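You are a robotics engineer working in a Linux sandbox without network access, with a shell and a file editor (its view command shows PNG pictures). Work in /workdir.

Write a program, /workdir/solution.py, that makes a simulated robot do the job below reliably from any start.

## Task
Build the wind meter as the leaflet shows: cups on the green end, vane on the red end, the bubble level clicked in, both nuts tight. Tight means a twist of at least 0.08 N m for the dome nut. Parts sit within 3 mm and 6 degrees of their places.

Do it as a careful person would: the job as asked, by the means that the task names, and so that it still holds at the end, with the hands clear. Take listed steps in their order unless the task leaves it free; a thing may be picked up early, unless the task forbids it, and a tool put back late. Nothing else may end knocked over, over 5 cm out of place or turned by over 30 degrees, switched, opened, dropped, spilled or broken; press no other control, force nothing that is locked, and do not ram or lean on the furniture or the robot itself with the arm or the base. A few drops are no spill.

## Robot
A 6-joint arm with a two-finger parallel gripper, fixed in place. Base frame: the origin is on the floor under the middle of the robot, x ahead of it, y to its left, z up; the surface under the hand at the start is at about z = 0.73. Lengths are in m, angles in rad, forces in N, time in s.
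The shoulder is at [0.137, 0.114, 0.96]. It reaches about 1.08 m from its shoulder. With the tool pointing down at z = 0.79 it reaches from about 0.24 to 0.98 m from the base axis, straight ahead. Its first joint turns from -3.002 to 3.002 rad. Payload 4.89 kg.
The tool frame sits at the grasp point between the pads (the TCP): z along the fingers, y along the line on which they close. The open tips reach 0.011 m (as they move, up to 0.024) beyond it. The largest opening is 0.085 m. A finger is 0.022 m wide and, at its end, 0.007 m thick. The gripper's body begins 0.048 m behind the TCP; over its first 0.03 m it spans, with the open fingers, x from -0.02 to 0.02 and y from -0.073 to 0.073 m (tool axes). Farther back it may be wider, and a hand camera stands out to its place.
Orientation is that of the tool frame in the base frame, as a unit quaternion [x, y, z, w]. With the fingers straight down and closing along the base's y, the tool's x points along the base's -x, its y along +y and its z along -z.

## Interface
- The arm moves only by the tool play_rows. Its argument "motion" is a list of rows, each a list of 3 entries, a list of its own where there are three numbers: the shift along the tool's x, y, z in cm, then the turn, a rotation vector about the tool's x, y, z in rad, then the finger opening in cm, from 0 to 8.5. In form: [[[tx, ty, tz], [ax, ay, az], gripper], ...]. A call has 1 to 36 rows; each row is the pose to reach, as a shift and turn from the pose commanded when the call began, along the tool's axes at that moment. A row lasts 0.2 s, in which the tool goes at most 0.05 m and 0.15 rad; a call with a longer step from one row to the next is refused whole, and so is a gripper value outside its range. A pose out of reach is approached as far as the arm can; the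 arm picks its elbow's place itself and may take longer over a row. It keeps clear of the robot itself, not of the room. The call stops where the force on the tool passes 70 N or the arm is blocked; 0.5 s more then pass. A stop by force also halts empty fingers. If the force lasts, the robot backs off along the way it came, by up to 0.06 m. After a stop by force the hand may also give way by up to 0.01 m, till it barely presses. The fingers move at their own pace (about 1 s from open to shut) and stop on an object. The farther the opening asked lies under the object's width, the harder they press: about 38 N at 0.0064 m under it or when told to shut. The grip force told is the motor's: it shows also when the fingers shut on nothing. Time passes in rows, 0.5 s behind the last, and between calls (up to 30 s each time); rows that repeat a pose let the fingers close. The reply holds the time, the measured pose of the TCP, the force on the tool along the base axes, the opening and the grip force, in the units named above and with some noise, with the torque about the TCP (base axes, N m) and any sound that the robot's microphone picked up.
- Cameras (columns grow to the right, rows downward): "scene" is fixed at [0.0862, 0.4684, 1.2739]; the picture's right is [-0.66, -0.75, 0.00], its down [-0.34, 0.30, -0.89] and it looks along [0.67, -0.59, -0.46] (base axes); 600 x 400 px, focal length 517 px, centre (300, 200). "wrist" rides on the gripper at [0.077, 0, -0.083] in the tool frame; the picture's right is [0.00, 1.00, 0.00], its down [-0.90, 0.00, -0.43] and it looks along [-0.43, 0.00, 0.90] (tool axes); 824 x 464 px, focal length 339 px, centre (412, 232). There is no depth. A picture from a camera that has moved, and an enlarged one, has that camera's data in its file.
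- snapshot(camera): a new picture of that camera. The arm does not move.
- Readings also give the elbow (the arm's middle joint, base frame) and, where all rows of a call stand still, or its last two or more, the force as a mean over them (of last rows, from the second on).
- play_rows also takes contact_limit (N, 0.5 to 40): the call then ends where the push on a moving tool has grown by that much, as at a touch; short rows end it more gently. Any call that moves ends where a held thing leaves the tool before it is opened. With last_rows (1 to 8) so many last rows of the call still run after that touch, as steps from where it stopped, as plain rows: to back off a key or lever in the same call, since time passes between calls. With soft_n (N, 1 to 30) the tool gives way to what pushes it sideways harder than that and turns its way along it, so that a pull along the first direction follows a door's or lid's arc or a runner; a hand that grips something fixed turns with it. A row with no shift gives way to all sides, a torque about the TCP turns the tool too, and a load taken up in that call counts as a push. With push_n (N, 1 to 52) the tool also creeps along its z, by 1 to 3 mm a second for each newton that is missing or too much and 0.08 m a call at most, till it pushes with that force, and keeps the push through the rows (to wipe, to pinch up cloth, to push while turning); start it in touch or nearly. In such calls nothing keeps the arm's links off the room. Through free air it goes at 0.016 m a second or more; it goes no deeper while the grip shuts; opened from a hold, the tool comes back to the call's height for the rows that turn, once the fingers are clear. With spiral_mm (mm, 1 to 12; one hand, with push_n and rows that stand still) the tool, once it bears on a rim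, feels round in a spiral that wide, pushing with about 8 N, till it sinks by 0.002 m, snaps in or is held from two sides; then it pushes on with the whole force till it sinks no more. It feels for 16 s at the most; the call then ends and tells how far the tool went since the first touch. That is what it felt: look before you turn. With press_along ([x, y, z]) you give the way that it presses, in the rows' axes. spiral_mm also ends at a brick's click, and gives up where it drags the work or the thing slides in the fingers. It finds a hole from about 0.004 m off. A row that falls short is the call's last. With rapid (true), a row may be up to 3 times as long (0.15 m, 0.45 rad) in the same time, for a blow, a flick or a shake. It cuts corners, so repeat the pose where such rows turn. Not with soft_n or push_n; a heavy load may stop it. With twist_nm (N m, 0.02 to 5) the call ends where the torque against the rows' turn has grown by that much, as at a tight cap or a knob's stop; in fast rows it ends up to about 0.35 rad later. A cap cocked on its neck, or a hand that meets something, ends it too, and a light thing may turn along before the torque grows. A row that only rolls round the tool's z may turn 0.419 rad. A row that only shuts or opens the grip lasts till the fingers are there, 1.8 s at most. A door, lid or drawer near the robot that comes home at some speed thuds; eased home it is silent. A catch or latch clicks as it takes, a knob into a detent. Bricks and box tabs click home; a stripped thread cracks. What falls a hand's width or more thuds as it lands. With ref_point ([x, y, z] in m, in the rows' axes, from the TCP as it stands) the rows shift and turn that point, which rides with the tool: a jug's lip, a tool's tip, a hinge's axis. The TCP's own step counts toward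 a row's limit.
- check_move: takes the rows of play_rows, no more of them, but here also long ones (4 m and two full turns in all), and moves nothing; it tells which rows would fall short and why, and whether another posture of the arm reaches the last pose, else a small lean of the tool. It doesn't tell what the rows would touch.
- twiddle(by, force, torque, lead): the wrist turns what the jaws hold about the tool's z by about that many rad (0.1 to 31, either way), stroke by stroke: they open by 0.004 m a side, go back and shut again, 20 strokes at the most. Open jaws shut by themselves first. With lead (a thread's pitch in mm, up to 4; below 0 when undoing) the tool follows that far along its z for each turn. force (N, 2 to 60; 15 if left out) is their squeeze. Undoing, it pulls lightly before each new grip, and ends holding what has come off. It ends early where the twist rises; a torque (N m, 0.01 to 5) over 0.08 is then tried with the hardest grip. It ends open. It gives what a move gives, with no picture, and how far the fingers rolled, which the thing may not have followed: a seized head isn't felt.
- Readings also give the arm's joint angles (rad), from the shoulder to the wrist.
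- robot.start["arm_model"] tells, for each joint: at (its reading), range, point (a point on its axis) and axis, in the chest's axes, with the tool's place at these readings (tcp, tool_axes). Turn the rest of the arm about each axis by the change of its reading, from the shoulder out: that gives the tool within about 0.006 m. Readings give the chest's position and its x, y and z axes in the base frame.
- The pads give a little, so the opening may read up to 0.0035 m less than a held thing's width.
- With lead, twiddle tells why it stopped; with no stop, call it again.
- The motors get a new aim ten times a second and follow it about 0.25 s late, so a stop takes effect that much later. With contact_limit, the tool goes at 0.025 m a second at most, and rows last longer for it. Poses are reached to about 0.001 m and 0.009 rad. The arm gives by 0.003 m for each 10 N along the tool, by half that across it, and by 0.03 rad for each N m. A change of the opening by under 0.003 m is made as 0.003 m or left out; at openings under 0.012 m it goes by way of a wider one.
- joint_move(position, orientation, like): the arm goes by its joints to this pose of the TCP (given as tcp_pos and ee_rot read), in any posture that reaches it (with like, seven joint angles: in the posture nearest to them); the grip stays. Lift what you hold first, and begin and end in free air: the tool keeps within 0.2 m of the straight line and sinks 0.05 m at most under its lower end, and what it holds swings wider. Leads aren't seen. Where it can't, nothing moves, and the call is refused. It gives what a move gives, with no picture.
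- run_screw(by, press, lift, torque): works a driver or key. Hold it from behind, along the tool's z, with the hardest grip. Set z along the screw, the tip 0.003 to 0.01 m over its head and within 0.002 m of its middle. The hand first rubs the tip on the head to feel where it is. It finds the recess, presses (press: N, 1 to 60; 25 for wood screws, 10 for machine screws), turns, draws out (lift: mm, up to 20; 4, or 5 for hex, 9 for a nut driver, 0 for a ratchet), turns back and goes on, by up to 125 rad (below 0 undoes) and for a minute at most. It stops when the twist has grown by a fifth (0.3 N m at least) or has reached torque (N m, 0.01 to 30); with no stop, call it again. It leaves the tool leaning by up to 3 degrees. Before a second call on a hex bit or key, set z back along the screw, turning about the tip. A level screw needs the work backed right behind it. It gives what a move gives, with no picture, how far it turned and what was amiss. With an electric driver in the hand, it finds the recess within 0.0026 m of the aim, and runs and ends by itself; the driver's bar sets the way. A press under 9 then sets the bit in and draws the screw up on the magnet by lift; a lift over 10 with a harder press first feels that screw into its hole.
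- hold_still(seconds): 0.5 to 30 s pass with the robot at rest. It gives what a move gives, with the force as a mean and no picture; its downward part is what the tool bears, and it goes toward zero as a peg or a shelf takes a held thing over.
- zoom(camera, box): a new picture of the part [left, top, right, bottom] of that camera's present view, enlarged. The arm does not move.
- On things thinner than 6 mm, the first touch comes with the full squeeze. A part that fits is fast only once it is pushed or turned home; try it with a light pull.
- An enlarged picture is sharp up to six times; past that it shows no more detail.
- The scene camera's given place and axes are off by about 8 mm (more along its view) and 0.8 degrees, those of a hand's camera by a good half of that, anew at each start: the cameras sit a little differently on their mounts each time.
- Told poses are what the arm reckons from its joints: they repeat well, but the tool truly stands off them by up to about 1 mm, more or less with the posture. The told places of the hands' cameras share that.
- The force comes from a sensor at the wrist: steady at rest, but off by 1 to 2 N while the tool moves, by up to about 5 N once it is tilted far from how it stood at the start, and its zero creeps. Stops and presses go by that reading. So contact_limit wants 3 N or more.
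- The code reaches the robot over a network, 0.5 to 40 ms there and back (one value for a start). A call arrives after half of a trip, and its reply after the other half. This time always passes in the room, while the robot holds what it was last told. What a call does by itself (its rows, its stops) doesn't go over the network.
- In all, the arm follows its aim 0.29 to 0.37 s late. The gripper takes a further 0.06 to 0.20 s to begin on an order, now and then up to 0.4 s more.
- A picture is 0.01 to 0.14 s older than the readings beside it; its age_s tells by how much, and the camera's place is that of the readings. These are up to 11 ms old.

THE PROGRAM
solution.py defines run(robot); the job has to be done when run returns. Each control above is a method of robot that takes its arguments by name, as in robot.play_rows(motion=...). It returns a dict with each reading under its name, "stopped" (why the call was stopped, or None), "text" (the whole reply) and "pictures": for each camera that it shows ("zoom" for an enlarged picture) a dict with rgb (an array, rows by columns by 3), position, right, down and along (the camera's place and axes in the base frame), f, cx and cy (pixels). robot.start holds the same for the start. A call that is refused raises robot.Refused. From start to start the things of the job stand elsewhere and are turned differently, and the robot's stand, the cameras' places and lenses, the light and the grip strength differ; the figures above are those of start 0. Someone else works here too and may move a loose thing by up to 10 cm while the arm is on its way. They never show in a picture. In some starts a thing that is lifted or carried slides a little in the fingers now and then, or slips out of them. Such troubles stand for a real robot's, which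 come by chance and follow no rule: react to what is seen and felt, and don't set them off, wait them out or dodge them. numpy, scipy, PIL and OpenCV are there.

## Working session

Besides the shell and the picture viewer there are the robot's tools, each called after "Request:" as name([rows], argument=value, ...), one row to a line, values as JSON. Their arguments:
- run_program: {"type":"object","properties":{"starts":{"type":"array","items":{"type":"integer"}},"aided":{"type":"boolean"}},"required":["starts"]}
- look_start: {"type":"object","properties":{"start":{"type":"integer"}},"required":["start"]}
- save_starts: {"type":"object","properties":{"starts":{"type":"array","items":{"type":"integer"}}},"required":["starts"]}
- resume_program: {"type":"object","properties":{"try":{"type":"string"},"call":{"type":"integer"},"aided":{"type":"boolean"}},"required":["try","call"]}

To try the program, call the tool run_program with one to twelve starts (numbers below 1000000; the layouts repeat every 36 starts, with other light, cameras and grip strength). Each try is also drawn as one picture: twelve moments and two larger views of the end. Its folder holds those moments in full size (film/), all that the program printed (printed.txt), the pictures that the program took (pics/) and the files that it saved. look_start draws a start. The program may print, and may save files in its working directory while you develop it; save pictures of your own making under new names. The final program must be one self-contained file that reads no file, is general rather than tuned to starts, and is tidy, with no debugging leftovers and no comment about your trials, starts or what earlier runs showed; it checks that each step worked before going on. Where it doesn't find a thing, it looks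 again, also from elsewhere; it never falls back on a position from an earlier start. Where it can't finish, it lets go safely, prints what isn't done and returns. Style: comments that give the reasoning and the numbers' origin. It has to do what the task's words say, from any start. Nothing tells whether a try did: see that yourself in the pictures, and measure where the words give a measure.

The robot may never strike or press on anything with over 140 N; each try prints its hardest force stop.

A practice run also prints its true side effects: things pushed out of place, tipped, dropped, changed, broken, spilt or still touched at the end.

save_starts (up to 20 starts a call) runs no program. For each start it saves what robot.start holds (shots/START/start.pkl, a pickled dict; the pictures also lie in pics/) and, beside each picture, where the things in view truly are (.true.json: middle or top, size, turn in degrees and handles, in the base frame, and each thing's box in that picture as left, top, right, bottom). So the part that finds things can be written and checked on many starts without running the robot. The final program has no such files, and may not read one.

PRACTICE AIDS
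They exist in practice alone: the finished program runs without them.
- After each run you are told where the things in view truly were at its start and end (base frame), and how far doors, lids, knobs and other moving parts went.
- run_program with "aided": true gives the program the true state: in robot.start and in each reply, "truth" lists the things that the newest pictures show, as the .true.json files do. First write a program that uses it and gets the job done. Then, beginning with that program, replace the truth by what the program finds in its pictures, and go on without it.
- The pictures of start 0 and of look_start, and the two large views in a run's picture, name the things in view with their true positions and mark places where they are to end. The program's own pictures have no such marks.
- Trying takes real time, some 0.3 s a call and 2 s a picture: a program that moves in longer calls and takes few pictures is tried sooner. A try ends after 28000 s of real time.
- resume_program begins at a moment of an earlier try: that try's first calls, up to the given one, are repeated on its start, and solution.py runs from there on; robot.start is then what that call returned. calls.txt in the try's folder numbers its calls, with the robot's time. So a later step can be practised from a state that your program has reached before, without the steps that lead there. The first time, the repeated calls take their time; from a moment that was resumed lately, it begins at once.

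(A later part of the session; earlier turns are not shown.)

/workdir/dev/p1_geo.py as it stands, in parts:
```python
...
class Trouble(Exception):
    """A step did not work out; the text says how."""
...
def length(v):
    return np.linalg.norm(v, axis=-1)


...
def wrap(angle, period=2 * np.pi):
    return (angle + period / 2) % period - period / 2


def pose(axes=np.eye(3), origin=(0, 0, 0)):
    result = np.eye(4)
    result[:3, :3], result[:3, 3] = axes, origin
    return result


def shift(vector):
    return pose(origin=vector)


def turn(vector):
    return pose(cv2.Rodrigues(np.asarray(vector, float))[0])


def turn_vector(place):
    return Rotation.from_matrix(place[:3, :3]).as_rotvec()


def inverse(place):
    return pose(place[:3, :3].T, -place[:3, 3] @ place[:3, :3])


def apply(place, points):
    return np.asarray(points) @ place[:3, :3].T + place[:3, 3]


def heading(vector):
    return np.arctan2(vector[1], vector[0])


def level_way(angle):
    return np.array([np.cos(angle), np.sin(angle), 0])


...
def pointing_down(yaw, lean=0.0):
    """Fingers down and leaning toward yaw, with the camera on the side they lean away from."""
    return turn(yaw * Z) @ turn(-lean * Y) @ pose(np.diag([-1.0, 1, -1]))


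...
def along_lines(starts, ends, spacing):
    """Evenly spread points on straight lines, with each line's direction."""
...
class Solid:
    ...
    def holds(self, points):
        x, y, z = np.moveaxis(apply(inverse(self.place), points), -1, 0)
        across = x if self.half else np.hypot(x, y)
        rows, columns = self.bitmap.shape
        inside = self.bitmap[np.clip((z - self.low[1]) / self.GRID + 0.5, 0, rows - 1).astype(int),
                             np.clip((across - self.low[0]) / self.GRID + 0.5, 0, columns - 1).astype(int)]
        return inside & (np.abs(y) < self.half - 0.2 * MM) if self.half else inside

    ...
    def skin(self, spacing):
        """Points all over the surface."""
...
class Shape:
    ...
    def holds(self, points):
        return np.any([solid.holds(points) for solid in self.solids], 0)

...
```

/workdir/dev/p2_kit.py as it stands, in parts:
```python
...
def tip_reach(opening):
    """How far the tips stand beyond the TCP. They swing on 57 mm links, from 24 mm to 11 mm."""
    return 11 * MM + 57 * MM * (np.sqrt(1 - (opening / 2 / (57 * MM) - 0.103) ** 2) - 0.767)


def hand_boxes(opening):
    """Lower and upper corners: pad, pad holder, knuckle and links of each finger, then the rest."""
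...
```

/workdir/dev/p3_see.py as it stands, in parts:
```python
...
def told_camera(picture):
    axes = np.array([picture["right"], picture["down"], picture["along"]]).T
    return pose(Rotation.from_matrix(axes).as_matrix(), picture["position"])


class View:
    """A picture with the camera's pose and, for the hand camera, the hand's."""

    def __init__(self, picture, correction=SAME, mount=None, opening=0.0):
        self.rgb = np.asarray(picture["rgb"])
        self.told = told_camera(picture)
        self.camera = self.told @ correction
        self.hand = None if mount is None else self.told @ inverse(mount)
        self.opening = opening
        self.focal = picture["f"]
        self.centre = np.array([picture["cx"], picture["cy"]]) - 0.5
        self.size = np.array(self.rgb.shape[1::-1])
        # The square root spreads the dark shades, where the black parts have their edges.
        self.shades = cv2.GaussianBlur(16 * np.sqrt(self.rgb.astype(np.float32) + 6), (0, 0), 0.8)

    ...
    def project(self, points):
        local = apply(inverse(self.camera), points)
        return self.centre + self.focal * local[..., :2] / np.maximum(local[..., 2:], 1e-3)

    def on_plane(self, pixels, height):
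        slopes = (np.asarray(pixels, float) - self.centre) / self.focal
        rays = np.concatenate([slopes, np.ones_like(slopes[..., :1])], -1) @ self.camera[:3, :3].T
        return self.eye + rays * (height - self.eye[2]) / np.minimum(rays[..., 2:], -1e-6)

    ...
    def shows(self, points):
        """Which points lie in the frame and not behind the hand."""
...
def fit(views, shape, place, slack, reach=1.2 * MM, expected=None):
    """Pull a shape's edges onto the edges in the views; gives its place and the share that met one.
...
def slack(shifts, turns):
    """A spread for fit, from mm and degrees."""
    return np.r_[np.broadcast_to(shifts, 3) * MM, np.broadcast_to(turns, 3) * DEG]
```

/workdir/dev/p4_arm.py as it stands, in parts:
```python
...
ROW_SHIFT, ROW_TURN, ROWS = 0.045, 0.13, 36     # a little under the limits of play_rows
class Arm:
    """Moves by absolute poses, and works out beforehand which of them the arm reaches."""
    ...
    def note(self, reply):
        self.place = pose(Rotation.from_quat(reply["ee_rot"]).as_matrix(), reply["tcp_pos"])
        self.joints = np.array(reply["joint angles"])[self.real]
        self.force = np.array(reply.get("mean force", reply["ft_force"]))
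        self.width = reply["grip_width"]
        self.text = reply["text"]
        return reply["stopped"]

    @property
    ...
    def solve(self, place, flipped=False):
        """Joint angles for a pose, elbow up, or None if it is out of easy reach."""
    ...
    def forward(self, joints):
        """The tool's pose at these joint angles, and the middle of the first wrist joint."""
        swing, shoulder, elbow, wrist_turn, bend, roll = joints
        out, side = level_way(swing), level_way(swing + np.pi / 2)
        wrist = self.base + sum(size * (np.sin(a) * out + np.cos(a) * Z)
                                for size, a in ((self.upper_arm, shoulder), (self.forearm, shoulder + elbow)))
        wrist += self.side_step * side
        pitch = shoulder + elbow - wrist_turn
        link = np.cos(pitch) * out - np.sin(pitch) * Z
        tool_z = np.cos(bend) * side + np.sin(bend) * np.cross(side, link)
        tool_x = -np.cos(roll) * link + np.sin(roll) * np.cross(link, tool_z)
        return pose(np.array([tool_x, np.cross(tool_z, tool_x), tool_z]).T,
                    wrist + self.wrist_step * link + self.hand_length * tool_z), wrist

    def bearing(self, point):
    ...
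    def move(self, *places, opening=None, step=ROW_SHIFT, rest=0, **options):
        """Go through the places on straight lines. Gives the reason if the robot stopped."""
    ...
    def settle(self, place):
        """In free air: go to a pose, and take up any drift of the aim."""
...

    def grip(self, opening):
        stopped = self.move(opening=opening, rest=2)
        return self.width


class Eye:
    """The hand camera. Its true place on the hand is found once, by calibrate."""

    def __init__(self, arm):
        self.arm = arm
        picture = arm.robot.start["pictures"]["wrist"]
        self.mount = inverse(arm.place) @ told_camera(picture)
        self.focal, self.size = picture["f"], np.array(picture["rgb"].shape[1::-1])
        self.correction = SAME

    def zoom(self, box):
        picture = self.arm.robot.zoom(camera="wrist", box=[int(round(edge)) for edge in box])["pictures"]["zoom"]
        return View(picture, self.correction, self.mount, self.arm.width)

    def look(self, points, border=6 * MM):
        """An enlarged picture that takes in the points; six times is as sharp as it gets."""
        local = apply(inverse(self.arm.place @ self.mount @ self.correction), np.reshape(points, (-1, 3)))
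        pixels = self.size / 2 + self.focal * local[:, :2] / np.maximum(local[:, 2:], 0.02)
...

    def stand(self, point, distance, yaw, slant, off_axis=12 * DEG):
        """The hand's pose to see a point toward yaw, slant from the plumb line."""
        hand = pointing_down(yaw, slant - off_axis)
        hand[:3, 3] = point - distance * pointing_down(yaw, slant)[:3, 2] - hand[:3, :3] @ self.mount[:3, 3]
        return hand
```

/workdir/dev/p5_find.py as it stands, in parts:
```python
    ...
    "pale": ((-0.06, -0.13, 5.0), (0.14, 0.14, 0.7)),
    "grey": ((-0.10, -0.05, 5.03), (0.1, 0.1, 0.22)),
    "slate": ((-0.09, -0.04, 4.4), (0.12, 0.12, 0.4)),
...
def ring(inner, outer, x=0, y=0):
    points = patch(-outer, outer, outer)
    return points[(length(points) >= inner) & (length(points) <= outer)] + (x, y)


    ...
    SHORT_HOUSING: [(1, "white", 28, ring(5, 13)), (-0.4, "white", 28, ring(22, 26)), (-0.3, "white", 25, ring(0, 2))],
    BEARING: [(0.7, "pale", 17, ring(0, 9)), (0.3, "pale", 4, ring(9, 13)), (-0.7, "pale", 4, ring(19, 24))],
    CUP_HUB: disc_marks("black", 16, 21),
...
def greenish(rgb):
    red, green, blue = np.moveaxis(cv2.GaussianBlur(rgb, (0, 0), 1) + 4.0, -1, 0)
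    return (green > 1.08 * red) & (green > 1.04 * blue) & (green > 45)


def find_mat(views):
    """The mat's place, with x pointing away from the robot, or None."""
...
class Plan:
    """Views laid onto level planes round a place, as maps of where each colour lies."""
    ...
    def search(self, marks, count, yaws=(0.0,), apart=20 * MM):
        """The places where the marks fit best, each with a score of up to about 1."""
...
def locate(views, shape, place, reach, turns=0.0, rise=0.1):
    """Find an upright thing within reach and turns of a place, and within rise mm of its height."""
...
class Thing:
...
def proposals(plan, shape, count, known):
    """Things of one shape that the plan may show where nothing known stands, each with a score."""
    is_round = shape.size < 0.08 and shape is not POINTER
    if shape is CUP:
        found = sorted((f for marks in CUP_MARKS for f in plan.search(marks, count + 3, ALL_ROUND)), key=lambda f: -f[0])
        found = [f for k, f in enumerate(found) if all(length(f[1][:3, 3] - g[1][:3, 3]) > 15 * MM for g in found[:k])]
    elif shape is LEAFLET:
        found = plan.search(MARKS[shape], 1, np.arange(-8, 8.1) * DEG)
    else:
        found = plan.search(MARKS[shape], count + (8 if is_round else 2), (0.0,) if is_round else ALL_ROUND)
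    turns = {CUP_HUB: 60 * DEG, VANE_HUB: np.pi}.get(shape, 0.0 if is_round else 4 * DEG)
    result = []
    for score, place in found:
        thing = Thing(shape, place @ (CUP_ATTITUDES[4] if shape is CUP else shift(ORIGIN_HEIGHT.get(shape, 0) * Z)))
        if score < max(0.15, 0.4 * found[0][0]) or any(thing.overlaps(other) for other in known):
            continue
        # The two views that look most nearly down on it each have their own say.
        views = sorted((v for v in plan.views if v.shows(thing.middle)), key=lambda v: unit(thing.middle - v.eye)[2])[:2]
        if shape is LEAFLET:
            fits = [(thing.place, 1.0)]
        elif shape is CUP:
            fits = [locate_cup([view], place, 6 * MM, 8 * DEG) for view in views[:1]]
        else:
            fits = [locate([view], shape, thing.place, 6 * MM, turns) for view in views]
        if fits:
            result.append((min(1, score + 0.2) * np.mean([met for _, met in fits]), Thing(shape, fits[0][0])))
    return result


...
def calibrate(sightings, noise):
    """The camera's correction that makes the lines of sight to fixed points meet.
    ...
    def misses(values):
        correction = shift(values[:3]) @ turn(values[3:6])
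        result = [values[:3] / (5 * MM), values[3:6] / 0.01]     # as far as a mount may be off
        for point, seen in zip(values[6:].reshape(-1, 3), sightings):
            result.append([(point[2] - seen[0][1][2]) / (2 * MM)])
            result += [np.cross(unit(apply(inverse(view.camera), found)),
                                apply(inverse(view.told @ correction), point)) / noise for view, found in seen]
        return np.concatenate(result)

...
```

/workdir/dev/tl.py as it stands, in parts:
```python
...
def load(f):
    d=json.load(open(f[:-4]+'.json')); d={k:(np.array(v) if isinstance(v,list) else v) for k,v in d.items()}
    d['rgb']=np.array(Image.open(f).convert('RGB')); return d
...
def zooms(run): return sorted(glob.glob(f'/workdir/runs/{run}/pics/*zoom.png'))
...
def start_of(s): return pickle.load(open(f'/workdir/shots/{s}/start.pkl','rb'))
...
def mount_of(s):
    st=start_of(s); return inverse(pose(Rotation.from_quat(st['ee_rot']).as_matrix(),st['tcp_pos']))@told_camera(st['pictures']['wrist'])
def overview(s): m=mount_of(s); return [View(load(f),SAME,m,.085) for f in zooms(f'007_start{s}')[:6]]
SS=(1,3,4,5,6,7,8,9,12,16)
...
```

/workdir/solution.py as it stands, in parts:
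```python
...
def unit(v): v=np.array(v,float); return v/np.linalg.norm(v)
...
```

View /workdir/pics/m.png

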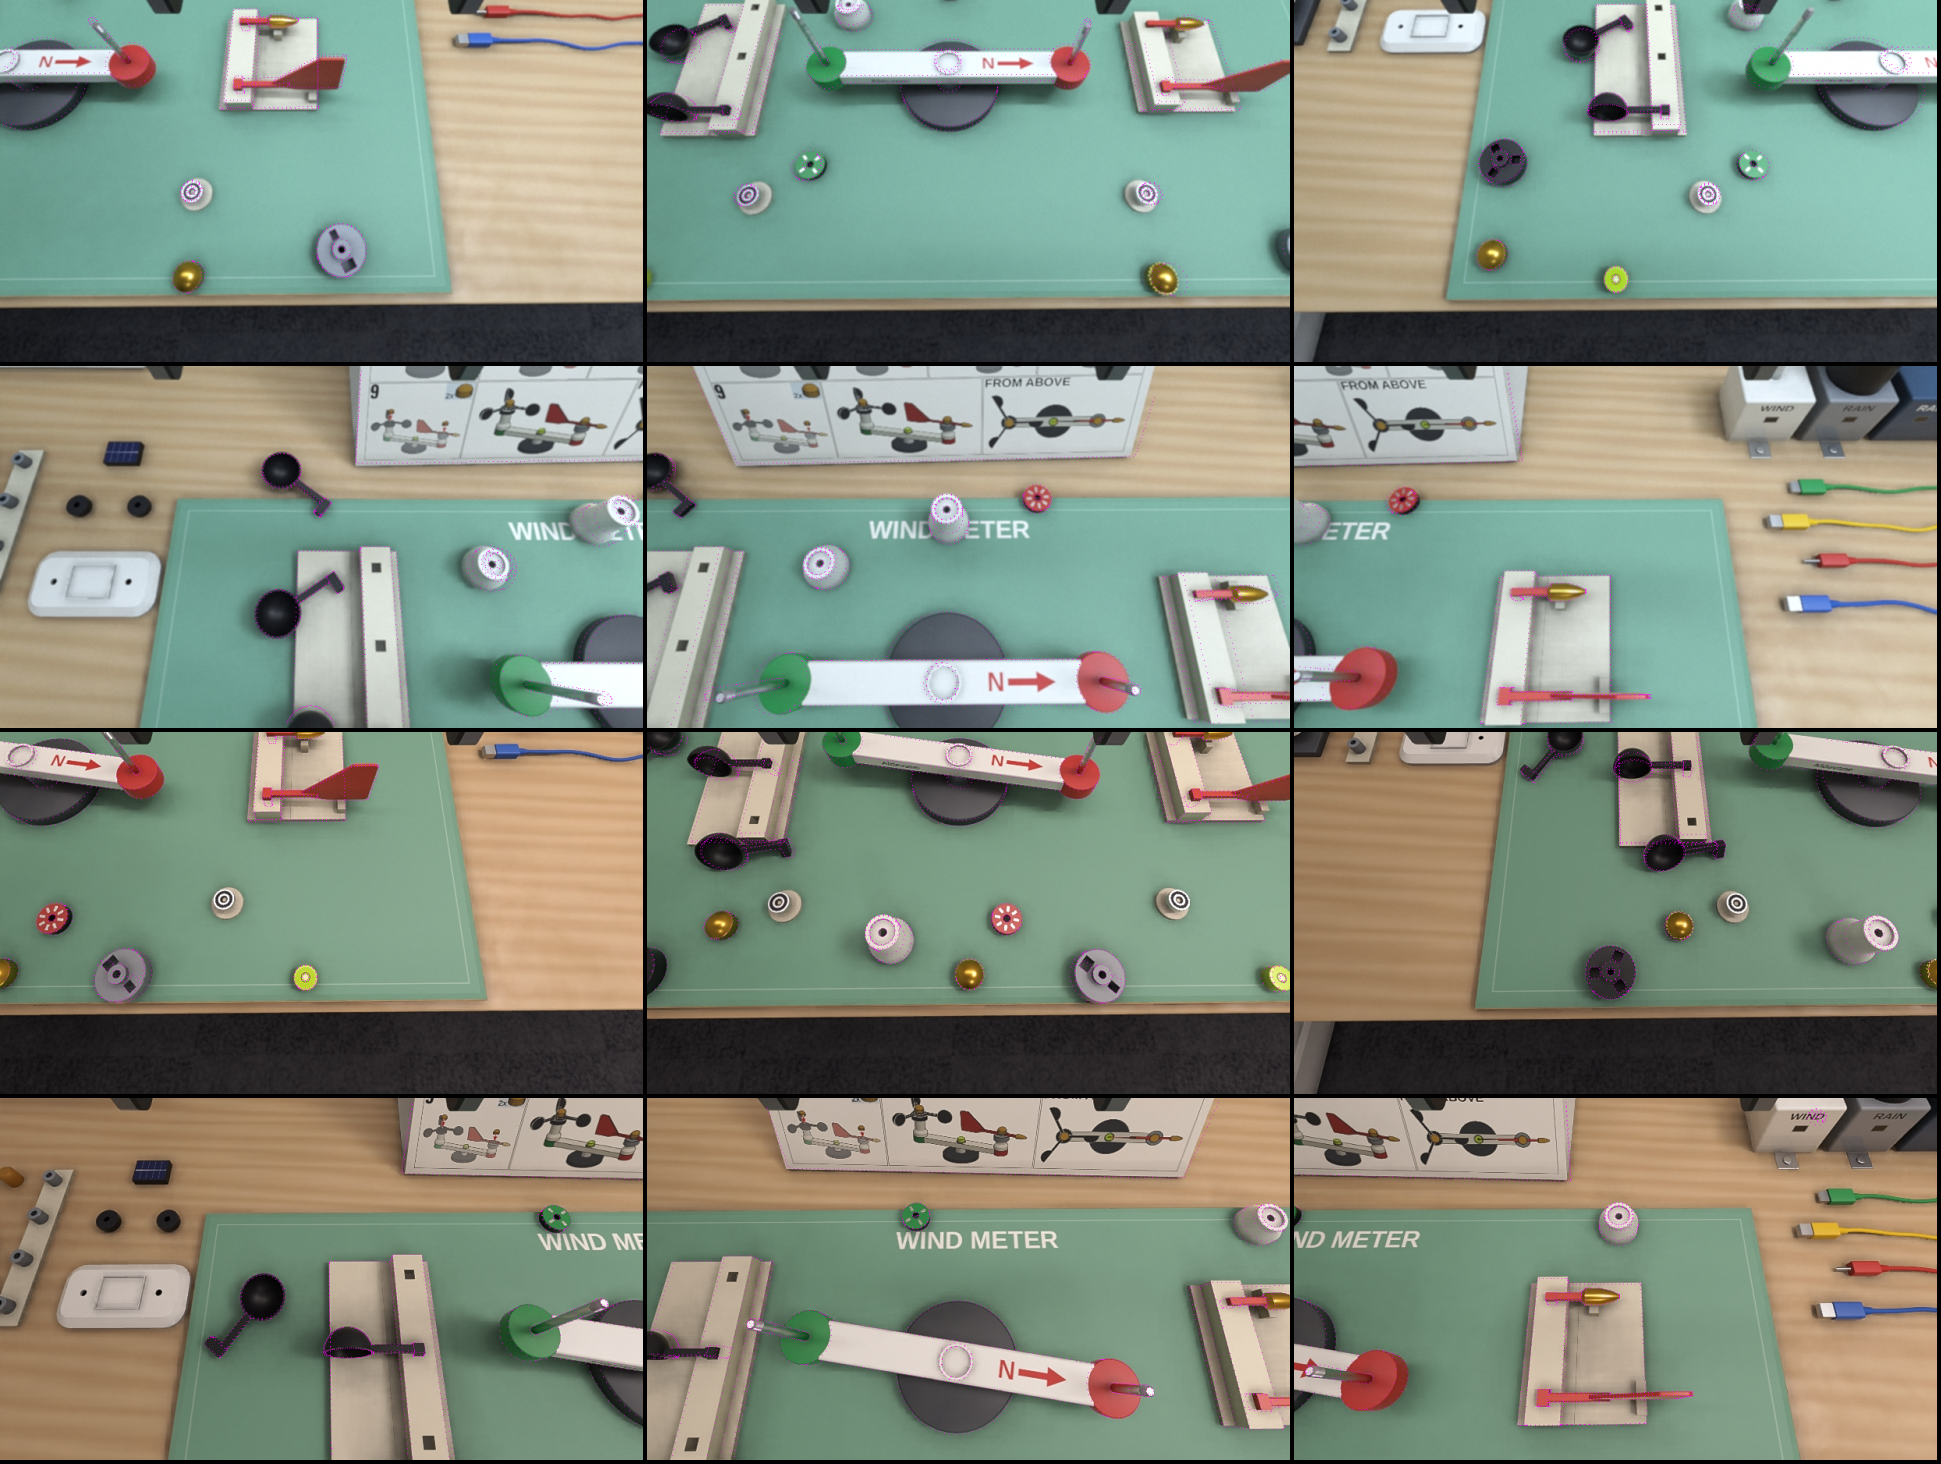

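```bash
cd /workdir; python - <<'E'
s=open('dev/p5_find.py').read()
s=s.replace('''    "grey": (''','''    "neutral": ((-0.06, -0.1, 4.8), (0.16, 0.16, 2.0)),
    "grey": (''')
s=s.replace('''[(0.7, "pale", 17, ring(0, 9)), (0.3, "pale", 4, ring(9, 13)), (-0.7, "pale", 4, ring(19, 24))]''','''[(0.5, "neutral", 17, ring(0, 9)), (0.5, "pale", 4, ring(8, 13)), (-0.8, "neutral", 4, ring(19, 24))]''')
s=s.replace("count + (8 if is_round else 2)","count + (10 if is_round else 2)")
s=s.replace("values[:3] / (5 * MM), values[3:6] / 0.01]","values[:3] / (5 * MM, 5 * MM, 12 * MM), values[3:6] / 0.01]")
s=s.replace("(point[2] - seen[0][1][2]) / (2 * MM)","(point[2] - seen[0][1][2]) / MM")
open('dev/p5_find.py','w').write(s)
E
export OMP_NUM_THREADS=1 OPENBLAS_NUM_THREADS=1; (python dev/t9.py 1 3 4 5 6 > /tmp/a.txt 2>&1 &  python dev/t9.py 7 8 9 12 16 > /tmp/b.txt 2>&1; wait); cat /tmp/a.txt /tmp/b.txt | grep -o -e '^==.*' -e 'ball be[^|]*' -e '[a-z ]*:[^|]*!!![^|]*' -e '|[0-9]* [0-9]*$' | tr '\n' ' ' | sed 's/==/\n/g'
```

```text
 1 [3, 3, 3] [ 0.15  0.02  0.44 -0.2   0.33 -0.07] 0.08 ball be: 0.79 0.75 (0.39) |20 43 
 3 [4, 4, 1] [-0.1   0.63 -0.25 -0.1  -0.15  0.13] 0.08 ball be: 0.70 0.66 (0.36) |20 42 
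 4 [3, 4, 4] [-0.63 -1.25 -2.19  0.16  0.07  0.  ] 0.28 ball be: 0.75 0.65 (0.29) |20 38 
 5 [4, 4, 3] [ 0.03  1.72 -1.87  0.26 -0.03 -0.59] 0.37 ball be: 0.70 0.68 (0.30) |20 40 
 6 [3, 3, 3] [-0.14  0.22  0.79 -0.41  0.57  0.49] 0.17 ball be: 0.72 0.62 (0.31) |20 40 
 7 [3, 4, 3] [-0.   -0.14  1.68  0.22  0.03  0.12] 0.18 ball be: 0.77 0.62 (0.33) |20 40 
 8 [3, 4, 3] [ 0.18  1.02  2.08 -0.24 -0.08  0.3 ] 0.25 ball be: 0.81 0.75 (0.28) |20 40 
 9 [3, 3, 3] [ 0.11 -0.86  0.91  0.35  0.2   0.16] 0.23 ball be: 0.74 0.72 (0.29) |20 44 
 12 [2, 4, 3] [ 0.07 -0.44 -0.13  0.1   0.07  0.09] 0.1 ball be: 0.69 0.60 (0.27) |20 41 
 16 [4, 3, 3] [ 1.12  0.88 -9.21 -0.01  0.21 -0.66] 1.22 ball be: 0.63 0.56 (0.27) wind cu: 0.79 0.66!!! 0.62 (0.38) |20 39 
```

```bash
cd /workdir; python - <<'E'
exec(open('/workdir/dev/tl.py').read())
st=start_of(0); print(st['arm_model']['range'], st['ee_rot'], st['tcp_pos'], st.keys())
print(open('/workdir/runs/009_start0/calls.txt').read()[:900])
E
grep -n -i -m5 "contact\|touch" runs/009_start0/printed.txt | cut -c1-400; ls runs/009_start0
```

```text
[[-2.96706, 2.96706], [-1.65806, 1.95477], [0.0, 0.0], [0.03491, 2.86234], [-1.15192, 4.76475], [-2.96706, 2.96706], [-3.05433, 3.05433]] [-0.001, 1.0, 0.0, 0.0] [0.5533, -0.1724, 1.0202] dict_keys(['stopped', 'text', 'clock', 'tcp_pos', 'ee_rot', 'ft_force', 'ft_torque', 'grip_width', 'grasp_force', 'joint angles', 'elbow', 'chest position', 'chest axes', 'pictures', 'arm_model'])
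1 2.9 s play_rows
2 3.8 s play_rows
3 4.7 s play_rows
4 5.6 s play_rows
5 5.6 s zoom
6 9.7 s play_rows
7 10.6 s play_rows
8 11.5 s play_rows
9 12.4 s play_rows
10 12.4 s zoom
11 13.9 s play_rows
12 14.8 s play_rows
13 15.7 s play_rows
14 16.6 s play_rows
15 16.6 s zoom
16 18.5 s play_rows
17 19.4 s play_rows
18 20.3 s play_rows
19 21.1 s play_rows
20 22.0 s play_rows
21 22.9 s play_rows
22 23.8 s play_rows
23 24.7 s play_rows
24 25.6 s play_rows
25 28.3 s play_rows
26 28.3 s zoom
27 29.8 s play_rows
28 29.8 s zoom
29 30.7 s play_rows
30 33.2 s play_rows
31 33.2 s zoom
32 34.8 s play_rows
33 34.8 s zoom
34 35.7 s play_rows
35 38.5 s play_rows
36 39.8 s play_rows
37 40.8 s play_rows
38 42.0 s play_rows
39 43.3 s play_rows
40 44.6 s play_rows
41 45.9 s play_rows
42 47.2 s play_rows
43 49.4 s play_rows
44 50.7 s play_rows
45 54.8 s joint_move
46 54.8 s snapshot

calls.txt
film
film.png
pics
printed.txt
solution.py
```

```bash
cd /workdir; python - <<'E'
s=open('dev/p4_arm.py').read()
s=s.replace('''        """The tool's pose at these joint angles, and the middle of the first wrist joint."""''','''        """The tool's pose at these joint angles, and points along the wrist and the forearm."""''')
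s=s.replace('''        wrist = self.base + sum(size * (np.sin(a) * out + np.cos(a) * Z)
                                for size, a in ((self.upper_arm, shoulder), (self.forearm, shoulder + elbow)))
        wrist += self.side_step * side
''','''        upper, fore = (np.sin(angle) * out + np.cos(angle) * Z for angle in (shoulder, shoulder + elbow))
        end = self.base + self.upper_arm * upper + self.forearm * fore
        wrist = end + self.side_step * side
''')
s=s.replace('''        return pose(np.array([tool_x, np.cross(tool_z, tool_x), tool_z]).T,
                    wrist + self.wrist_step * link + self.hand_length * tool_z), wrist
''','''        place = pose(np.array([tool_x, np.cross(tool_z, tool_x), tool_z]).T,
                     wrist + self.wrist_step * link + self.hand_length * tool_z)
        return place, np.array([wrist, (wrist + end) / 2, end, end - 0.08 * fore, end - 0.16 * fore])
''')
s=s.replace('''        self.text = reply["text"]
        return reply["stopped"]
''','''        self.text = reply["text"]
        return reply["stopped"]
''')
i=s.index('    def grip(self'); j=s.index('class Eye')
s=s[:i]+'''    def grip(self, opening):
        self.move(opening=opening, rest=2)
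        return self.width

    def feel(self, way, limit=4.0, step=1 * MM):
        """Go along a way until the push has grown by limit; True at such a touch.

        A stop takes a third of a second, in which 1 mm rows add about 4 N.
        """
        return self.move(shift(way) @ self.aim, step=step, contact_limit=limit) is not None

    def swing(self, place, joints):
        """Change between the two postures of the wrist, which no straight move can."""
        like = np.zeros(7)
        like[self.real] = joints
        stopped = self.note(self.robot.joint_move(position=place[:3, 3].tolist(), like=like.tolist(),
                                                  orientation=Rotation.from_matrix(place[:3, :3]).as_quat().tolist()))
        self.aim = self.place.copy()
        return stopped


'''+s[j:]
s=s.replace("return View(picture, self.correction, self.mount, self.arm.width)","return View(picture, self.correction, self.arm.place, self.arm.width)")
i=s.index('    def stand(self')
s=s[:i]+'''    def stand(self, point, distance, yaw, lean, off_axis, aside=0.0):
        """The hand's pose from which the camera sees a point, off_axis toward the fingers."""
        hand = pointing_down(yaw, lean)
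        ray = unit(np.array([-np.tan(off_axis), np.tan(aside), 1]))
        return shift(point - apply(hand, self.mount[:3, 3] + distance * ray)) @ hand
'''
open('dev/p4_arm.py','w').write(s)
s=open('dev/p3_see.py').read()
s=s.replace("correction=SAME, mount=None, opening","correction=SAME, hand=None, opening").replace('''        self.hand = None if mount is None else self.told @ inverse(mount)
        self.opening = opening
''','''        self.hand, self.opening = hand, opening
''')
open('dev/p3_see.py','w').write(s)
s=open('dev/tl.py').read()
s=s.replace("def overview(s): m=mount_of(s); return [View(load(f),SAME,m,.085) for f in zooms(f'007_start{s}')[:6]]","""def view_of(f,s,cor=SAME,op=.085): d=load(f); return View(d,cor,told_camera(d)@inverse(mount_of(s%36 if not os.path.exists(f'/workdir/shots/{s}') else s)),op)
def overview(s): return [view_of(f,s) for f in zooms(f'007_start{s}')[:6]]""")
open('dev/tl.py','w').write(s)
E
cat > dev/p6_bench.py <<'E'
# ----------------------------------------------------------------------------------------
# The bench: what stands where, and moves and looks that keep clear of it
# ----------------------------------------------------------------------------------------

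WIDE_BERTH = 12 * MM    # kept from all things on the way
LINK_RADIUS = 62 * MM   # of the wrist and the forearm
OPEN = 85 * MM


class Lost(Trouble):
    """A thing is not where it was last seen."""


class Space:
    """The room that some things leave to the hand and to what it holds."""

    def __init__(self, arm, things, held=None):
        self.arm = arm
        self.points = np.concatenate([thing.points for thing in things] + [[(0, 0, -1.0)]])
        self.tree = cKDTree(self.points)
        self.held = None if held is None else held.points[::3]

    def gap(self, hand, opening, flipped=False, floor=MAT_TOP):
        """The least distance to a thing or the floor, up to 30 mm; -1 for a pose out of reach."""
        joints = self.arm.solve(hand, flipped)
        if joints is None:
            return -1.0
        links = self.arm.forward(joints)[1]
        low, high = hand_boxes(opening)
        upward = hand[2, :3]
        gaps = [30 * MM, self.tree.query(links, distance_upper_bound=0.1)[0].min() - LINK_RADIUS,
                links[:, 2].min() - LINK_RADIUS - MAT_TOP,
                hand[2, 3] + np.minimum(low * upward, high * upward).sum(1).min() - floor]
        points = apply(inverse(hand), self.points)
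        points = points[((points > low.min(0) - 30 * MM) & (points < high.max(0) + 30 * MM)).all(1), None]
        if len(points):
            gaps.append(length(np.maximum(np.maximum(low - points, points - high), 0)).min())
        if self.held is not None:
            held = apply(hand, self.held)
            gaps += [self.tree.query(held, distance_upper_bound=30 * MM)[0].min(), held[:, 2].min() - floor]
        return min(gaps)

    def hides(self, hand, eye, point):
        """Whether something stands in the line of sight, short of the point's last 25 mm."""
        line = along_lines([eye], [point + 25 * MM * unit(eye - point)], 4 * MM)[0]
        trees = [self.tree] + ([] if self.held is None else [cKDTree(apply(hand, self.held))])
        return any(tree.query(line, distance_upper_bound=0.01)[0].min() < 8 * MM for tree in trees)


class Bench:
    def __init__(self, robot):
        self.arm = Arm(robot)
        self.eye = Eye(self.arm)
        self.things = []
        self.held = None    # a thing whose place is in the tool frame
        self.mat = find_mat([View(robot.start["pictures"]["scene"])])
        self.mat_colour = None

    def all(self, shape):
        return [thing for thing in self.things if thing.shape is shape]

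    def space(self, *spared, loaded=True):
        return Space(self.arm, [t for t in self.things if t not in spared], self.held if loaded else None)

    # Moving

    def lifted(self, place, height, flipped):
        """The pose at a height over a place, drawn in toward the robot as far as the reach asks."""
        inward = unit((self.arm.base - place[:3, 3]) * (1, 1, 0))
        for drawn in np.arange(0, 0.3, 0.01):
            above = shift(max(height - place[2, 3], 0) * Z + drawn * inward) @ place
            if self.arm.solve(above, flipped) is not None:
                return above
        return place

    def route(self, goal, opening):
        """The lowest way to a pose that keeps its berth. The joints turn evenly between its corners."""
        arm, space = self.arm, self.space()
        start, flipped = arm.aim, arm.flipped
        ends = [(place, max(space.gap(place, opening, flipped), 0)) for place in (start, goal)]
        for height in (0, 0.84, 0.88, 0.92, 0.96, 1.0, 1.06):
            corners = [start, self.lifted(start, height, flipped), self.lifted(goal, height, flipped), goal]
            joints = [arm.solve(place, flipped) for place in corners]
            joints[0] = arm.joints
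            if any(angles is None for angles in joints):
                continue
            path = []
            for first, last in zip(joints, joints[1:]):
                # No part of the hand moves by much more than 15 mm from one trial to the next.
                count = int(np.abs(last - first) @ (0.9, 0.9, 0.5, 0.3, 0.25, 0.1) / (20 * MM)) + 1
                path += [first + (last - first) * (k + 1) / count for k in range(count)]
            path = [arm.forward(angles)[0] for angles in path]
            if all(space.gap(place, opening, flipped) >= min(
                    [WIDE_BERTH] + [gap - 1.5 * MM + 0.1 * length(place[:3, 3] - end[:3, 3]) for end, gap in ends])
                   for place in path[:-1]):
                return thinned(start, path[:-1] + [goal])
        raise Trouble("there is no free way for the arm")

    def go(self, goal, opening=None, flipped=False):
        arm = self.arm
        if flipped != arm.flipped:
            self.flip(goal, flipped)
        opening = arm.opening if opening is None else opening
        path = self.route(goal, arm.width if self.held else opening)
        stopped = arm.move(*path, opening=opening, rest=2)
        if stopped:
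            raise Trouble(f"the arm was stopped on its way: {stopped}")

    def flip(self, goal, flipped):
        """Turn the wrist over, high above the near side of the mat."""
        arm = self.arm
        spot = arm.base + 0.58 * level_way(heading(goal[:3, 3] - arm.base)) + 0.1 * Z
        upright = shift(spot) @ pointing_down(arm.bearing(spot))
        level = shift(spot + 0.1 * level_way(arm.bearing(spot))) @ pointing_down(arm.bearing(spot), 90 * DEG)
        first, last = (upright, level) if flipped else (level, upright)
        self.go(first, flipped=arm.flipped)
        stopped = arm.swing(last, arm.solve(last, flipped))
        if stopped or arm.flipped != flipped:
            raise Trouble(f"the wrist did not turn over: {stopped}")

    # Looking

    def viewpoint(self, thing, point, stands, unlike=()):
        """The first of the stands that is free and sees the point, from a side not yet seen."""
        space, sight = self.space(), self.space(thing)
        for hand in stands:
            eye = apply(hand, self.eye.mount[:3, 3])
            if (all(unit(eye - point) @ unit(view.eye - point) < np.cos(22 * DEG) for view in unlike)
                    and space.gap(hand, self.arm.width) >= WIDE_BERTH and not sight.hides(hand, eye, point)):
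                return hand
        return None

    def stands(self, point, near, slant, distance):
        """Poses for a look at a point; first those close to a pose, and to the slant and distance."""
        found = []
        yaw = heading(np.cross(near[:3, 1], Z))
        for turned, lean, off_axis, back in itertools.product(
                np.arange(-180, 180, 45) * DEG, np.arange(-45, 46, 15) * DEG, (0, 18 * DEG), (0, 0.03, 0.07, 0.13, 0.2)):
            hand = self.eye.stand(point, distance + back, yaw + turned, lean, off_axis)
            away = inverse(near) @ hand
            found.append((length(away[:3, 3]) + 0.12 * length(turn_vector(away)) + back
                          + 0.4 * abs(abs(lean + off_axis) - slant), hand))
        return [hand for _, hand in sorted(found, key=lambda entry: entry[0])]

    def look_at(self, thing, points, near, slant=0.0, distance=0.15, unlike=(), border=10 * MM):
        middle = np.reshape(points, (-1, 3)).mean(0)
        hand = self.viewpoint(thing, middle, self.stands(middle, near, slant, distance), unlike)
        if hand is None:
            raise Trouble(f"there is no place to look at the {thing.shape.name} from")
        self.go(hand)
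        return self.eye.look(points, border)

    def overview(self, slant=0.0):
        """Six pictures that cover the mat and its verge, each from about 0.38 m."""
        views, size = [], self.eye.size
        yaw = heading(self.mat[:3, 0])
        for forward, sideways in ((-0.1, -0.28), (-0.1, 0), (-0.1, 0.28), (0.11, 0.28), (0.11, 0), (0.11, -0.28)):
            point = apply(self.mat, (forward, sideways, 0))
            stands = (self.eye.stand(point, 0.38, yaw, lean, 12 * DEG) for lean in slant + np.arange(0, 45, 4) * DEG)
            hand = next((hand for hand in stands if self.arm.solve(hand) is not None), None)
            if hand is not None:
                self.go(hand, None if self.held else OPEN)
                # The box leaves out the bottom third, which the fingers fill.
                views.append(self.eye.zoom(np.r_[size * (1 / 6, 0), size * (5 / 6, 2 / 3)]))
        return views

    def plan_of(self, views):
        return Plan(views, self.mat, MAT_HALF + 0.11, self.mat_colour)

    def first_survey(self):
        """Find the mat and the cross arm, and square the camera up roughly on the latter."""
        if self.mat is None:
            self.mat = shift(self.arm.place[:3, 3] * (1.4, 1.4, 0) + MAT_TOP * Z) @ turn(heading(self.arm.place[:3, 3]) * Z)
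        for _ in range(3):
            views, guess = self.overview(), self.mat
            self.mat = find_mat(views)
            if self.mat is None:
                raise Trouble("the mat is not in sight")
            if length(self.mat[:3, 3] - guess[:3, 3]) < 0.05 and length(turn_vector(inverse(guess) @ self.mat)) < 0.15:
                break
        self.mat_colour = np.median(np.concatenate([view.rgb[greenish(view.rgb)] for view in views]), 0)
        rough = self.plan_of(views).search(MARKS[CROSS_ARM], 1, ALL_ROUND)[0][1]
        sightings = [[], [], []]
        for view in views:
            if view.shows(apply(rough, CROSS_ARM.skin)).mean() > 0.35:
                place = locate([view], CROSS_ARM, rough, 20 * MM, 4 * DEG)[0]
                place, met = locate([view], CROSS_ARM, place, 4 * MM, 2 * DEG)
                for seen, end in zip(sightings, (GREEN, SAME, RED)):
                    point = apply(place @ end, BEAM_TOP * Z)
                    if met > 0.35 and view.shows(point):
                        seen.append((view, point))
        if any(sightings):
            self.correct(calibrate([seen for seen in sightings if seen], 0.5 * MM)[0], views)
        return views

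    def correct(self, correction, views):
        self.eye.correction = correction
        for view in views:
            view.camera = view.told @ correction

    def calibrate_on(self, bearing, views):
        """Find the camera's true place from looks at a bearing, whose seal shows sharply from all sides."""
        point, seen = apply(bearing.place, 6 * MM * Z), []
        yaw = self.arm.bearing(point)
        for turned, lean, off_axis, aside, distance in (
                (0, 0, 10, 0, 0.24), (0, 25, 0, 0, 0.14), (0, -25, 25, 0, 0.14), (-80, 0, 10, 28, 0.15),
                (-150, -10, 22, 0, 0.14), (-80, 20, 5, -25, 0.16), (80, 20, 5, 25, 0.16), (80, 0, 10, -28, 0.15)):
            stands = (self.eye.stand(point, distance + back, yaw + (turned + veer) * DEG, lean * DEG, off_axis * DEG, aside * DEG)
                      for back in (0, 0.03, 0.07, 0.12) for veer in (0, 25, -25))
            hand = self.viewpoint(bearing, point, stands)
            if hand is None:
                continue
            self.go(hand)
            view = self.eye.look(point, 25 * MM)
            place = locate([view], BEARING, bearing.place, 14 * MM)[0]
            place = locate([view], BEARING, place, 2.5 * MM)[0]
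            place, met = fit([view], BEARING, place, slack(8, 0.01))
            print("   calibration view", turned, lean, round(met, 2), show(place))    #DEV
            if met > 0.45:
                # Only the line of sight counts, so the point is put back on the known height.
                seen.append((view, view.on_plane(view.project(apply(place, 6 * MM * Z)), point[2])))
        if len(seen) < 5:
            return False
        correction, residue = calibrate([seen], 0.15 * MM)
        print("   calibration", show(correction), round(residue * 1e3, 2))    #DEV
        if residue > 0.5 * MM:
            return False
        self.correct(correction, views)
        return True


def thinned(start, path):
    """Leave out as many of the poses as the length of a row allows."""
    kept = [start]
    for place, following in zip(path, path[1:]):
        step = inverse(kept[-1]) @ following
        bent = unit(place[:3, 3] - kept[-1][:3, 3]) @ unit(following[:3, 3] - place[:3, 3]) < 0.9
        if bent or length(step[:3, 3]) > ROW_SHIFT or length(turn_vector(step)) > ROW_TURN:
            kept.append(place)
    return kept[1:] + path[-1:]
E
cat > dev/p7_job.py <<'E'
# ----------------------------------------------------------------------------------------
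# The job
# ----------------------------------------------------------------------------------------

FIXTURES = [CROSS_ARM, CUP_RACK, VANE_RACK, LEAFLET]
PARTS = [LEVEL, SPEED_SENSOR, DIRECTION_SENSOR, TALL_HOUSING, SHORT_HOUSING, BEARING, BEARING,
         CUP_HUB, VANE_HUB, CUP, CUP, CUP, TAIL, POINTER, NUT, NUT]

# How a round part is held: its width there, and how far the tips stay over its underside.
HOLDS = {LEVEL: (20, 5.5), SPEED_SENSOR: (27, 1.8), DIRECTION_SENSOR: (27, 1.8), TALL_HOUSING: (27, 25),
         SHORT_HOUSING: (38, 3), BEARING: (18.8, 0), CUP_HUB: (42, 3), VANE_HUB: (42, 3), NUT: (24, 2.5)}
PLAY = 10 * MM      # the fingers open this much wider than a part
SQUEEZE = 7 * MM    # and shut this much narrower, which gives their full force
YAWS = np.arange(-180, 180, 15) * DEG


def round_grip(shape, yaw, lean):
    """The hand in a round part's frame. A leaning pad takes the part near its low corner."""
    width, tips = np.array(HOLDS[shape]) * MM
    along = 12 * MM * np.sin(np.clip(lean, -30 * DEG, 30 * DEG))
    height = tips + (PAD_HALF - abs(along)) * abs(np.sin(lean))
    return shift(height * Z) @ pointing_down(yaw, lean) @ shift([-along, 0, -tip_reach(width)])


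def raised(place, height):
    return shift(height * Z) @ place


class Job(Bench):
    def __init__(self, robot):
        super().__init__(robot)
        self.fitted = []
        self.tips = {}      # where the shafts' tips were seen

    @property
    def loose(self):
        return [thing for thing in self.things if thing.shape in PARTS and thing not in self.fitted]

    @property
    def cross_arm(self):
        return self.all(CROSS_ARM)[0]

    def take_stock(self, views):
        plan = self.plan_of(views)
        self.things = take_stock(plan, FIXTURES, [])
        self.things += take_stock(plan, PARTS, self.things)
        self.things += [Thing(BEARING_STAND, raised(t.place, -ORIGIN_HEIGHT[BEARING])) for t in self.all(BEARING)]
        print("   stock", len(self.things), [(t.shape.name[:9], round(t.score, 2)) for t in self.things if getattr(t, "score", 1) < 0.45])    #DEV

    def prepare(self):
        views = self.first_survey()
        self.take_stock(views)
        for bearing in sorted(self.all(BEARING), key=lambda thing: length(thing.middle - self.arm.base)):
            if self.calibrate_on(bearing, views):
                break
        else:
            raise Trouble("the camera could not be squared up")
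        self.take_stock(views)

    # Round parts

    def choose_grip(self, part, seats, travel):
        """The grip, and the seat, that leave most room where the part is taken and where it goes."""
        width = HOLDS[part.shape][0] * MM
        stands = [t for t in self.all(BEARING_STAND) if length((t.middle - part.middle)[:2]) < 8 * MM]
        space, known, best = self.space(part, *stands, loaded=False), {}, (-1, None, None)

        def merit(hand, heights):
            key = tuple(np.round(hand[:3].ravel(), 4) + 0.0)
            if key not in known:
                room = min(space.gap(raised(hand, height), width + PLAY, floor=0) for height in heights)
                twist = wrap(heading(np.cross(hand[:3, 1], Z)) - self.arm.bearing(hand[:3, 3]))
                known[key] = -1 if room < 0.5 * MM else min(room, 5 * MM) - 0.5 * MM * abs(twist)
            return known[key]

        for lean in np.array([0, 10, -10, 20, -20, 30, -30, 40, -40]) * DEG:
            for yaw in YAWS:
                grip = round_grip(part.shape, yaw, lean)
                taking = merit(part.place @ grip, (0, 0.02, 0.05))
                if taking > -1:
                    merits = [merit(seat @ grip, (0, travel / 2, travel + 0.03)) for seat in seats]
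                    total = taking + max(merits) - 6 * MM * abs(lean)
                    if total > best[0]:
                        best = total, grip, seats[np.argmax(merits)]
            if best[0] > 10 * MM - 6 * MM * (abs(lean) + 10 * DEG):
                break
        if best[1] is None:
            raise Trouble(f"there is no room to hold the {part.shape.name}")
        print("   grip", round(best[0] * 1e3, 1), show(best[1]))    #DEV
        return best[1:]

    def inspect(self, part, near):
        """Fix a round part's place, height included, by two close looks from different sides."""
        turns = 10 * DEG if part.shape in (CUP_HUB, VANE_HUB) else 0.0
        views = []
        for slant in (0, 30 * DEG):
            views.append(self.look_at(part, part.points, near, slant, unlike=views))
            place, met = locate(views[-1:], part.shape, part.place, 5 * MM, turns)
            if met < 0.4:
                raise Lost(f"the {part.shape.name} is not where it was")
            part.place = place
        part.place, met = fit(views, part.shape, part.place, slack([3, 3, 2], [0.01, 0.01, 3 if turns else 0.01]))
        print("   seen", part.shape.name, round(met, 2), show(part.place))    #DEV

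    def take(self, part, grip, width):
        arm, hand = self.arm, part.place @ grip
        self.go(raised(hand, 30 * MM), width + PLAY)
        arm.move(raised(hand, 16 * MM), step=15 * MM)
        if arm.feel(-16 * MM * Z, step=3 * MM):
            arm.move(raised(hand, 30 * MM))
            raise Lost(f"the fingers met something at the {part.shape.name}")
        arm.grip(width - SQUEEZE)
        print("   took", round(arm.width * 1e3, 1), arm.force, show(inverse(hand) @ arm.place))    #DEV
        if not width - 4 * MM < arm.width < width + 1.5 * MM:
            arm.grip(width + PLAY)
            arm.move(raised(hand, 30 * MM))
            raise Lost(f"the fingers missed the {part.shape.name}")
        self.things.remove(part)
        part.place = inverse(arm.place) @ part.place
        self.held = part
        arm.move(raised(hand, 30 * MM), step=10 * MM)

    def check_held(self):
        """See how the part sits between the fingers now."""
        held, hand = self.held, self.arm.place
        view = self.eye.look(apply(hand, held.points))
        turns = 2 if held.shape in (CUP_HUB, VANE_HUB) else 0.01
        place = locate([view], held.shape, hand @ held.place, 3 * MM)[0]
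        place, met = fit([view], held.shape, place, slack([2, 2, 0.2], [0.3, 0.3, turns]))
        print("   in hand", round(met, 2), show(inverse(hand @ held.place) @ place), round(self.arm.width * 1e3, 1))    #DEV
        held.place = inverse(hand) @ place

    def find_goal(self, shape, place, near, known):
        """Look at a shaft's tip or the level's seat; twice, unless its height is known."""
        points = apply(place, shape.skin[shape.skin[:, 2] > shape.high[2] - 12 * MM])
        views = []
        for slant in (0,) if known else (30 * DEG, 0):
            views.append(self.look_at(self.cross_arm, points, near, slant, 0.14, views))
            place, met = locate(views[-1:], shape, place, 4 * MM)
            print("   goal", round(met, 2), show(place))    #DEV
        place, met = fit(views, shape, place, slack([3, 3, 0.1 if known else 2], 0.01))
        print("   goal", round(met, 2), show(place))    #DEV
        return place

    def let_go(self, rise):
        arm, part = self.arm, self.held
        part.place = arm.place @ part.place
        self.things.append(part)
        self.held = None
        arm.grip(arm.width + PLAY)
        arm.move(raised(arm.aim, rise), step=20 * MM)

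    def fit_round(self, shape, end, height, yaw=None):
        arm = self.arm
        base = self.cross_arm.place @ (SAME if end is None else ENDS[end][0])
        top = BEAM_TOP + 4 * MM if end is None else ENDS[end][1]
        part = min((t for t in self.loose if t.shape is shape), key=lambda t: length(t.middle - base[:3, 3]))
        seats = [raised(base, height) @ turn(a * Z) for a in (YAWS if yaw is None else yaw)]
        grip, seat = self.choose_grip(part, seats, top - height)
        self.inspect(part, raised(part.place @ grip, 0.04))
        self.take(part, grip, HOLDS[shape][0] * MM)
        self.check_held()
        over = raised(seat @ grip, top - height + 0.02)
        if end is None:
            goal = raised(self.find_goal(LEVEL_SEAT, base, over, False), top)
        else:
            goal = self.tips[end] = self.find_goal(SHAFT_TIP, self.tips.get(end, raised(base, top)), over, end in self.tips)
        entry = pose(seat[:3, :3], goal[:3, 3])
        self.go(raised(entry, 15 * MM) @ inverse(part.place))
        self.check_held()
        arm.settle(raised(entry, 3 * MM) @ inverse(part.place))
        def state(what):    #DEV
            arm.move(rest=2); print("  ", what, show(inverse(raised(entry, height - top)) @ arm.place @ part.place), arm.force)    #DEV
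        state("over")    #DEV
        lead = min(top - height - 2 * MM, (20 if shape in (TALL_HOUSING, SHORT_HOUSING) else 7) * MM)
        if arm.feel(-(3 * MM + lead) * Z):
            state("TOUCH at entry")    #DEV
        elif top - height - lead > 6 * MM and arm.feel(-(top - height - lead - 5 * MM) * Z, 6, 4 * MM):
            state("TOUCH sliding")    #DEV
        else:
            state("near")    #DEV
            arm.feel(-9 * MM * Z)
            state("seated")    #DEV
            for _ in range(12 if end is None else 3):    #DEV
                arm.move(raised(arm.aim, -1 * MM)); state("press")    #DEV
            arm.move(raised(arm.aim, (13 if end is None else 4) * MM), step=2 * MM); state("eased")    #DEV
            arm.feel(4 * MM * Z); state("pulled")    #DEV
            arm.feel(-9 * MM * Z); state("back")    #DEV
        self.let_go(top - height + 15 * MM)
        part.place = raised(entry, height - top)
        self.fitted.append(part)


ENDS = {"green": (GREEN, 135.6 * MM), "red": (RED, 113.6 * MM)}
E
cat > dev/d_dev.py <<'E'


# ---- development harness ----
import pickle, time, os, re, traceback
np.set_printoptions(precision=2, suppress=True, linewidth=200)
def show(T): return np.r_[T[:3,3]*1e3,Rotation.from_matrix(T[:3,:3]).as_euler('ZYX',degrees=True)].round(1)
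class Spy:
    def __init__(s,r): s._r=r; s.start=r.start; s.Refused=r.Refused; s.n=0; s.clock=0
    def __getattr__(s,k):
        f=getattr(s._r,k)
        def g(**kw):
            s.n+=1; r=f(**kw); s.clock=r.get('clock',s.clock)
            extra=[l for l in r['text'].split('\n') if l.strip() and not re.match(r'\s*(clock|tcp_pos|ee_rot|ft_|grip_w|grasp_f|joint angles|elbow|chest|mean force|zoom|picture)',l)]
            if extra and k!='zoom' and VERBOSE: print('      [%d %s]'%(s.n,k),' | '.join(extra)[:260])
            return r
        return g
VERBOSE=True
E
cat > dev/e2.py <<'E'
def run(robot):
    spy=Spy(robot); job=Job(spy)
    job.prepare()
    for a in ((LEVEL,None,.050),(SPEED_SENSOR,'green',.0504),(DIRECTION_SENSOR,'red',.0504),(TALL_HOUSING,'green',.0504),(SHORT_HOUSING,'red',.0504),
        (BEARING,'green',.097),(BEARING,'red',.075),(CUP_HUB,'green',.103,np.arange(3)*120*DEG),(VANE_HUB,'red',.081,[0.])):
        print('##',a[0].name,'call',spy.n,'t',spy.clock)
        try: job.fit_round(*a)
        except Trouble as e:
            print('TROUBLE',e)
            if job.held: break
    job.look_at(job.cross_arm,job.cross_arm.points,job.arm.aim,45*DEG,.3)
E
cat > dev/mk.sh <<'E'
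#!/bin/bash
cd /workdir/dev; cat p[0-9]*.py d_dev.py "$@" > ../solution.py; python -m pyflakes ../solution.py 2>/dev/null | head; python -m py_compile ../solution.py
E
dev/mk.sh e2.py; python - <<'E'
exec(open('/workdir/solution.py').read())
class R: pass
r=R(); r.start=pickle.load(open('/workdir/shots/4/start.pkl','rb')); j=Job(r)
SH={v.name:v for v in list(globals().values()) if isinstance(v,Shape)}
cor,j.mat,K=pickle.load(open('/tmp/k4.pkl','rb')); j.things=[Thing(SH[n],T) for n,T in K]; print(sum(len(t.points) for t in j.things))
for sh,e,h,top in ((LEVEL,SAME,.05,.054),(SPEED_SENSOR,GREEN,.0504,.1356),(DIRECTION_SENSOR,RED,.0504,.1136)):
    t0=time.time(); p=j.all(sh)[0]; g,seat=j.choose_grip(p,[raised(j.cross_arm.place@e,h)@turn(a*Z) for a in YAWS],top-h); print(time.time()-t0)
    t0=time.time(); path=j.route(raised(p.place@g,.03),.03); print(len(path),time.time()-t0)
    t0=time.time(); print(show(j.viewpoint(p,p.middle,j.stands(p.middle,raised(p.place@g,.04),0,.15))),time.time()-t0)
E
```

```text
34799
   grip 8.5 [   0.     0.    29.6  150.     0.  -180. ]
0.6520411968231201
10 0.08723926544189453
[ 677.7 -187.6  811.6  150.1    0.  -180. ] 0.0688326358795166
   grip 4.6 [   5.8    3.3   27.9 -150.   -30.  -180. ]
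2.467377185821533
15 0.15384984016418457
[ 617.1  396.1  792.5 -149.9  -15.   180. ] 0.06977558135986328
   grip 7.6 [  0.    0.   25.6 165.    0.  180. ]
1.0251836776733398
10 0.08544588088989258
[655.3 -48.1 809.8 165.1   0.  180. ] 0.07122087478637695
```

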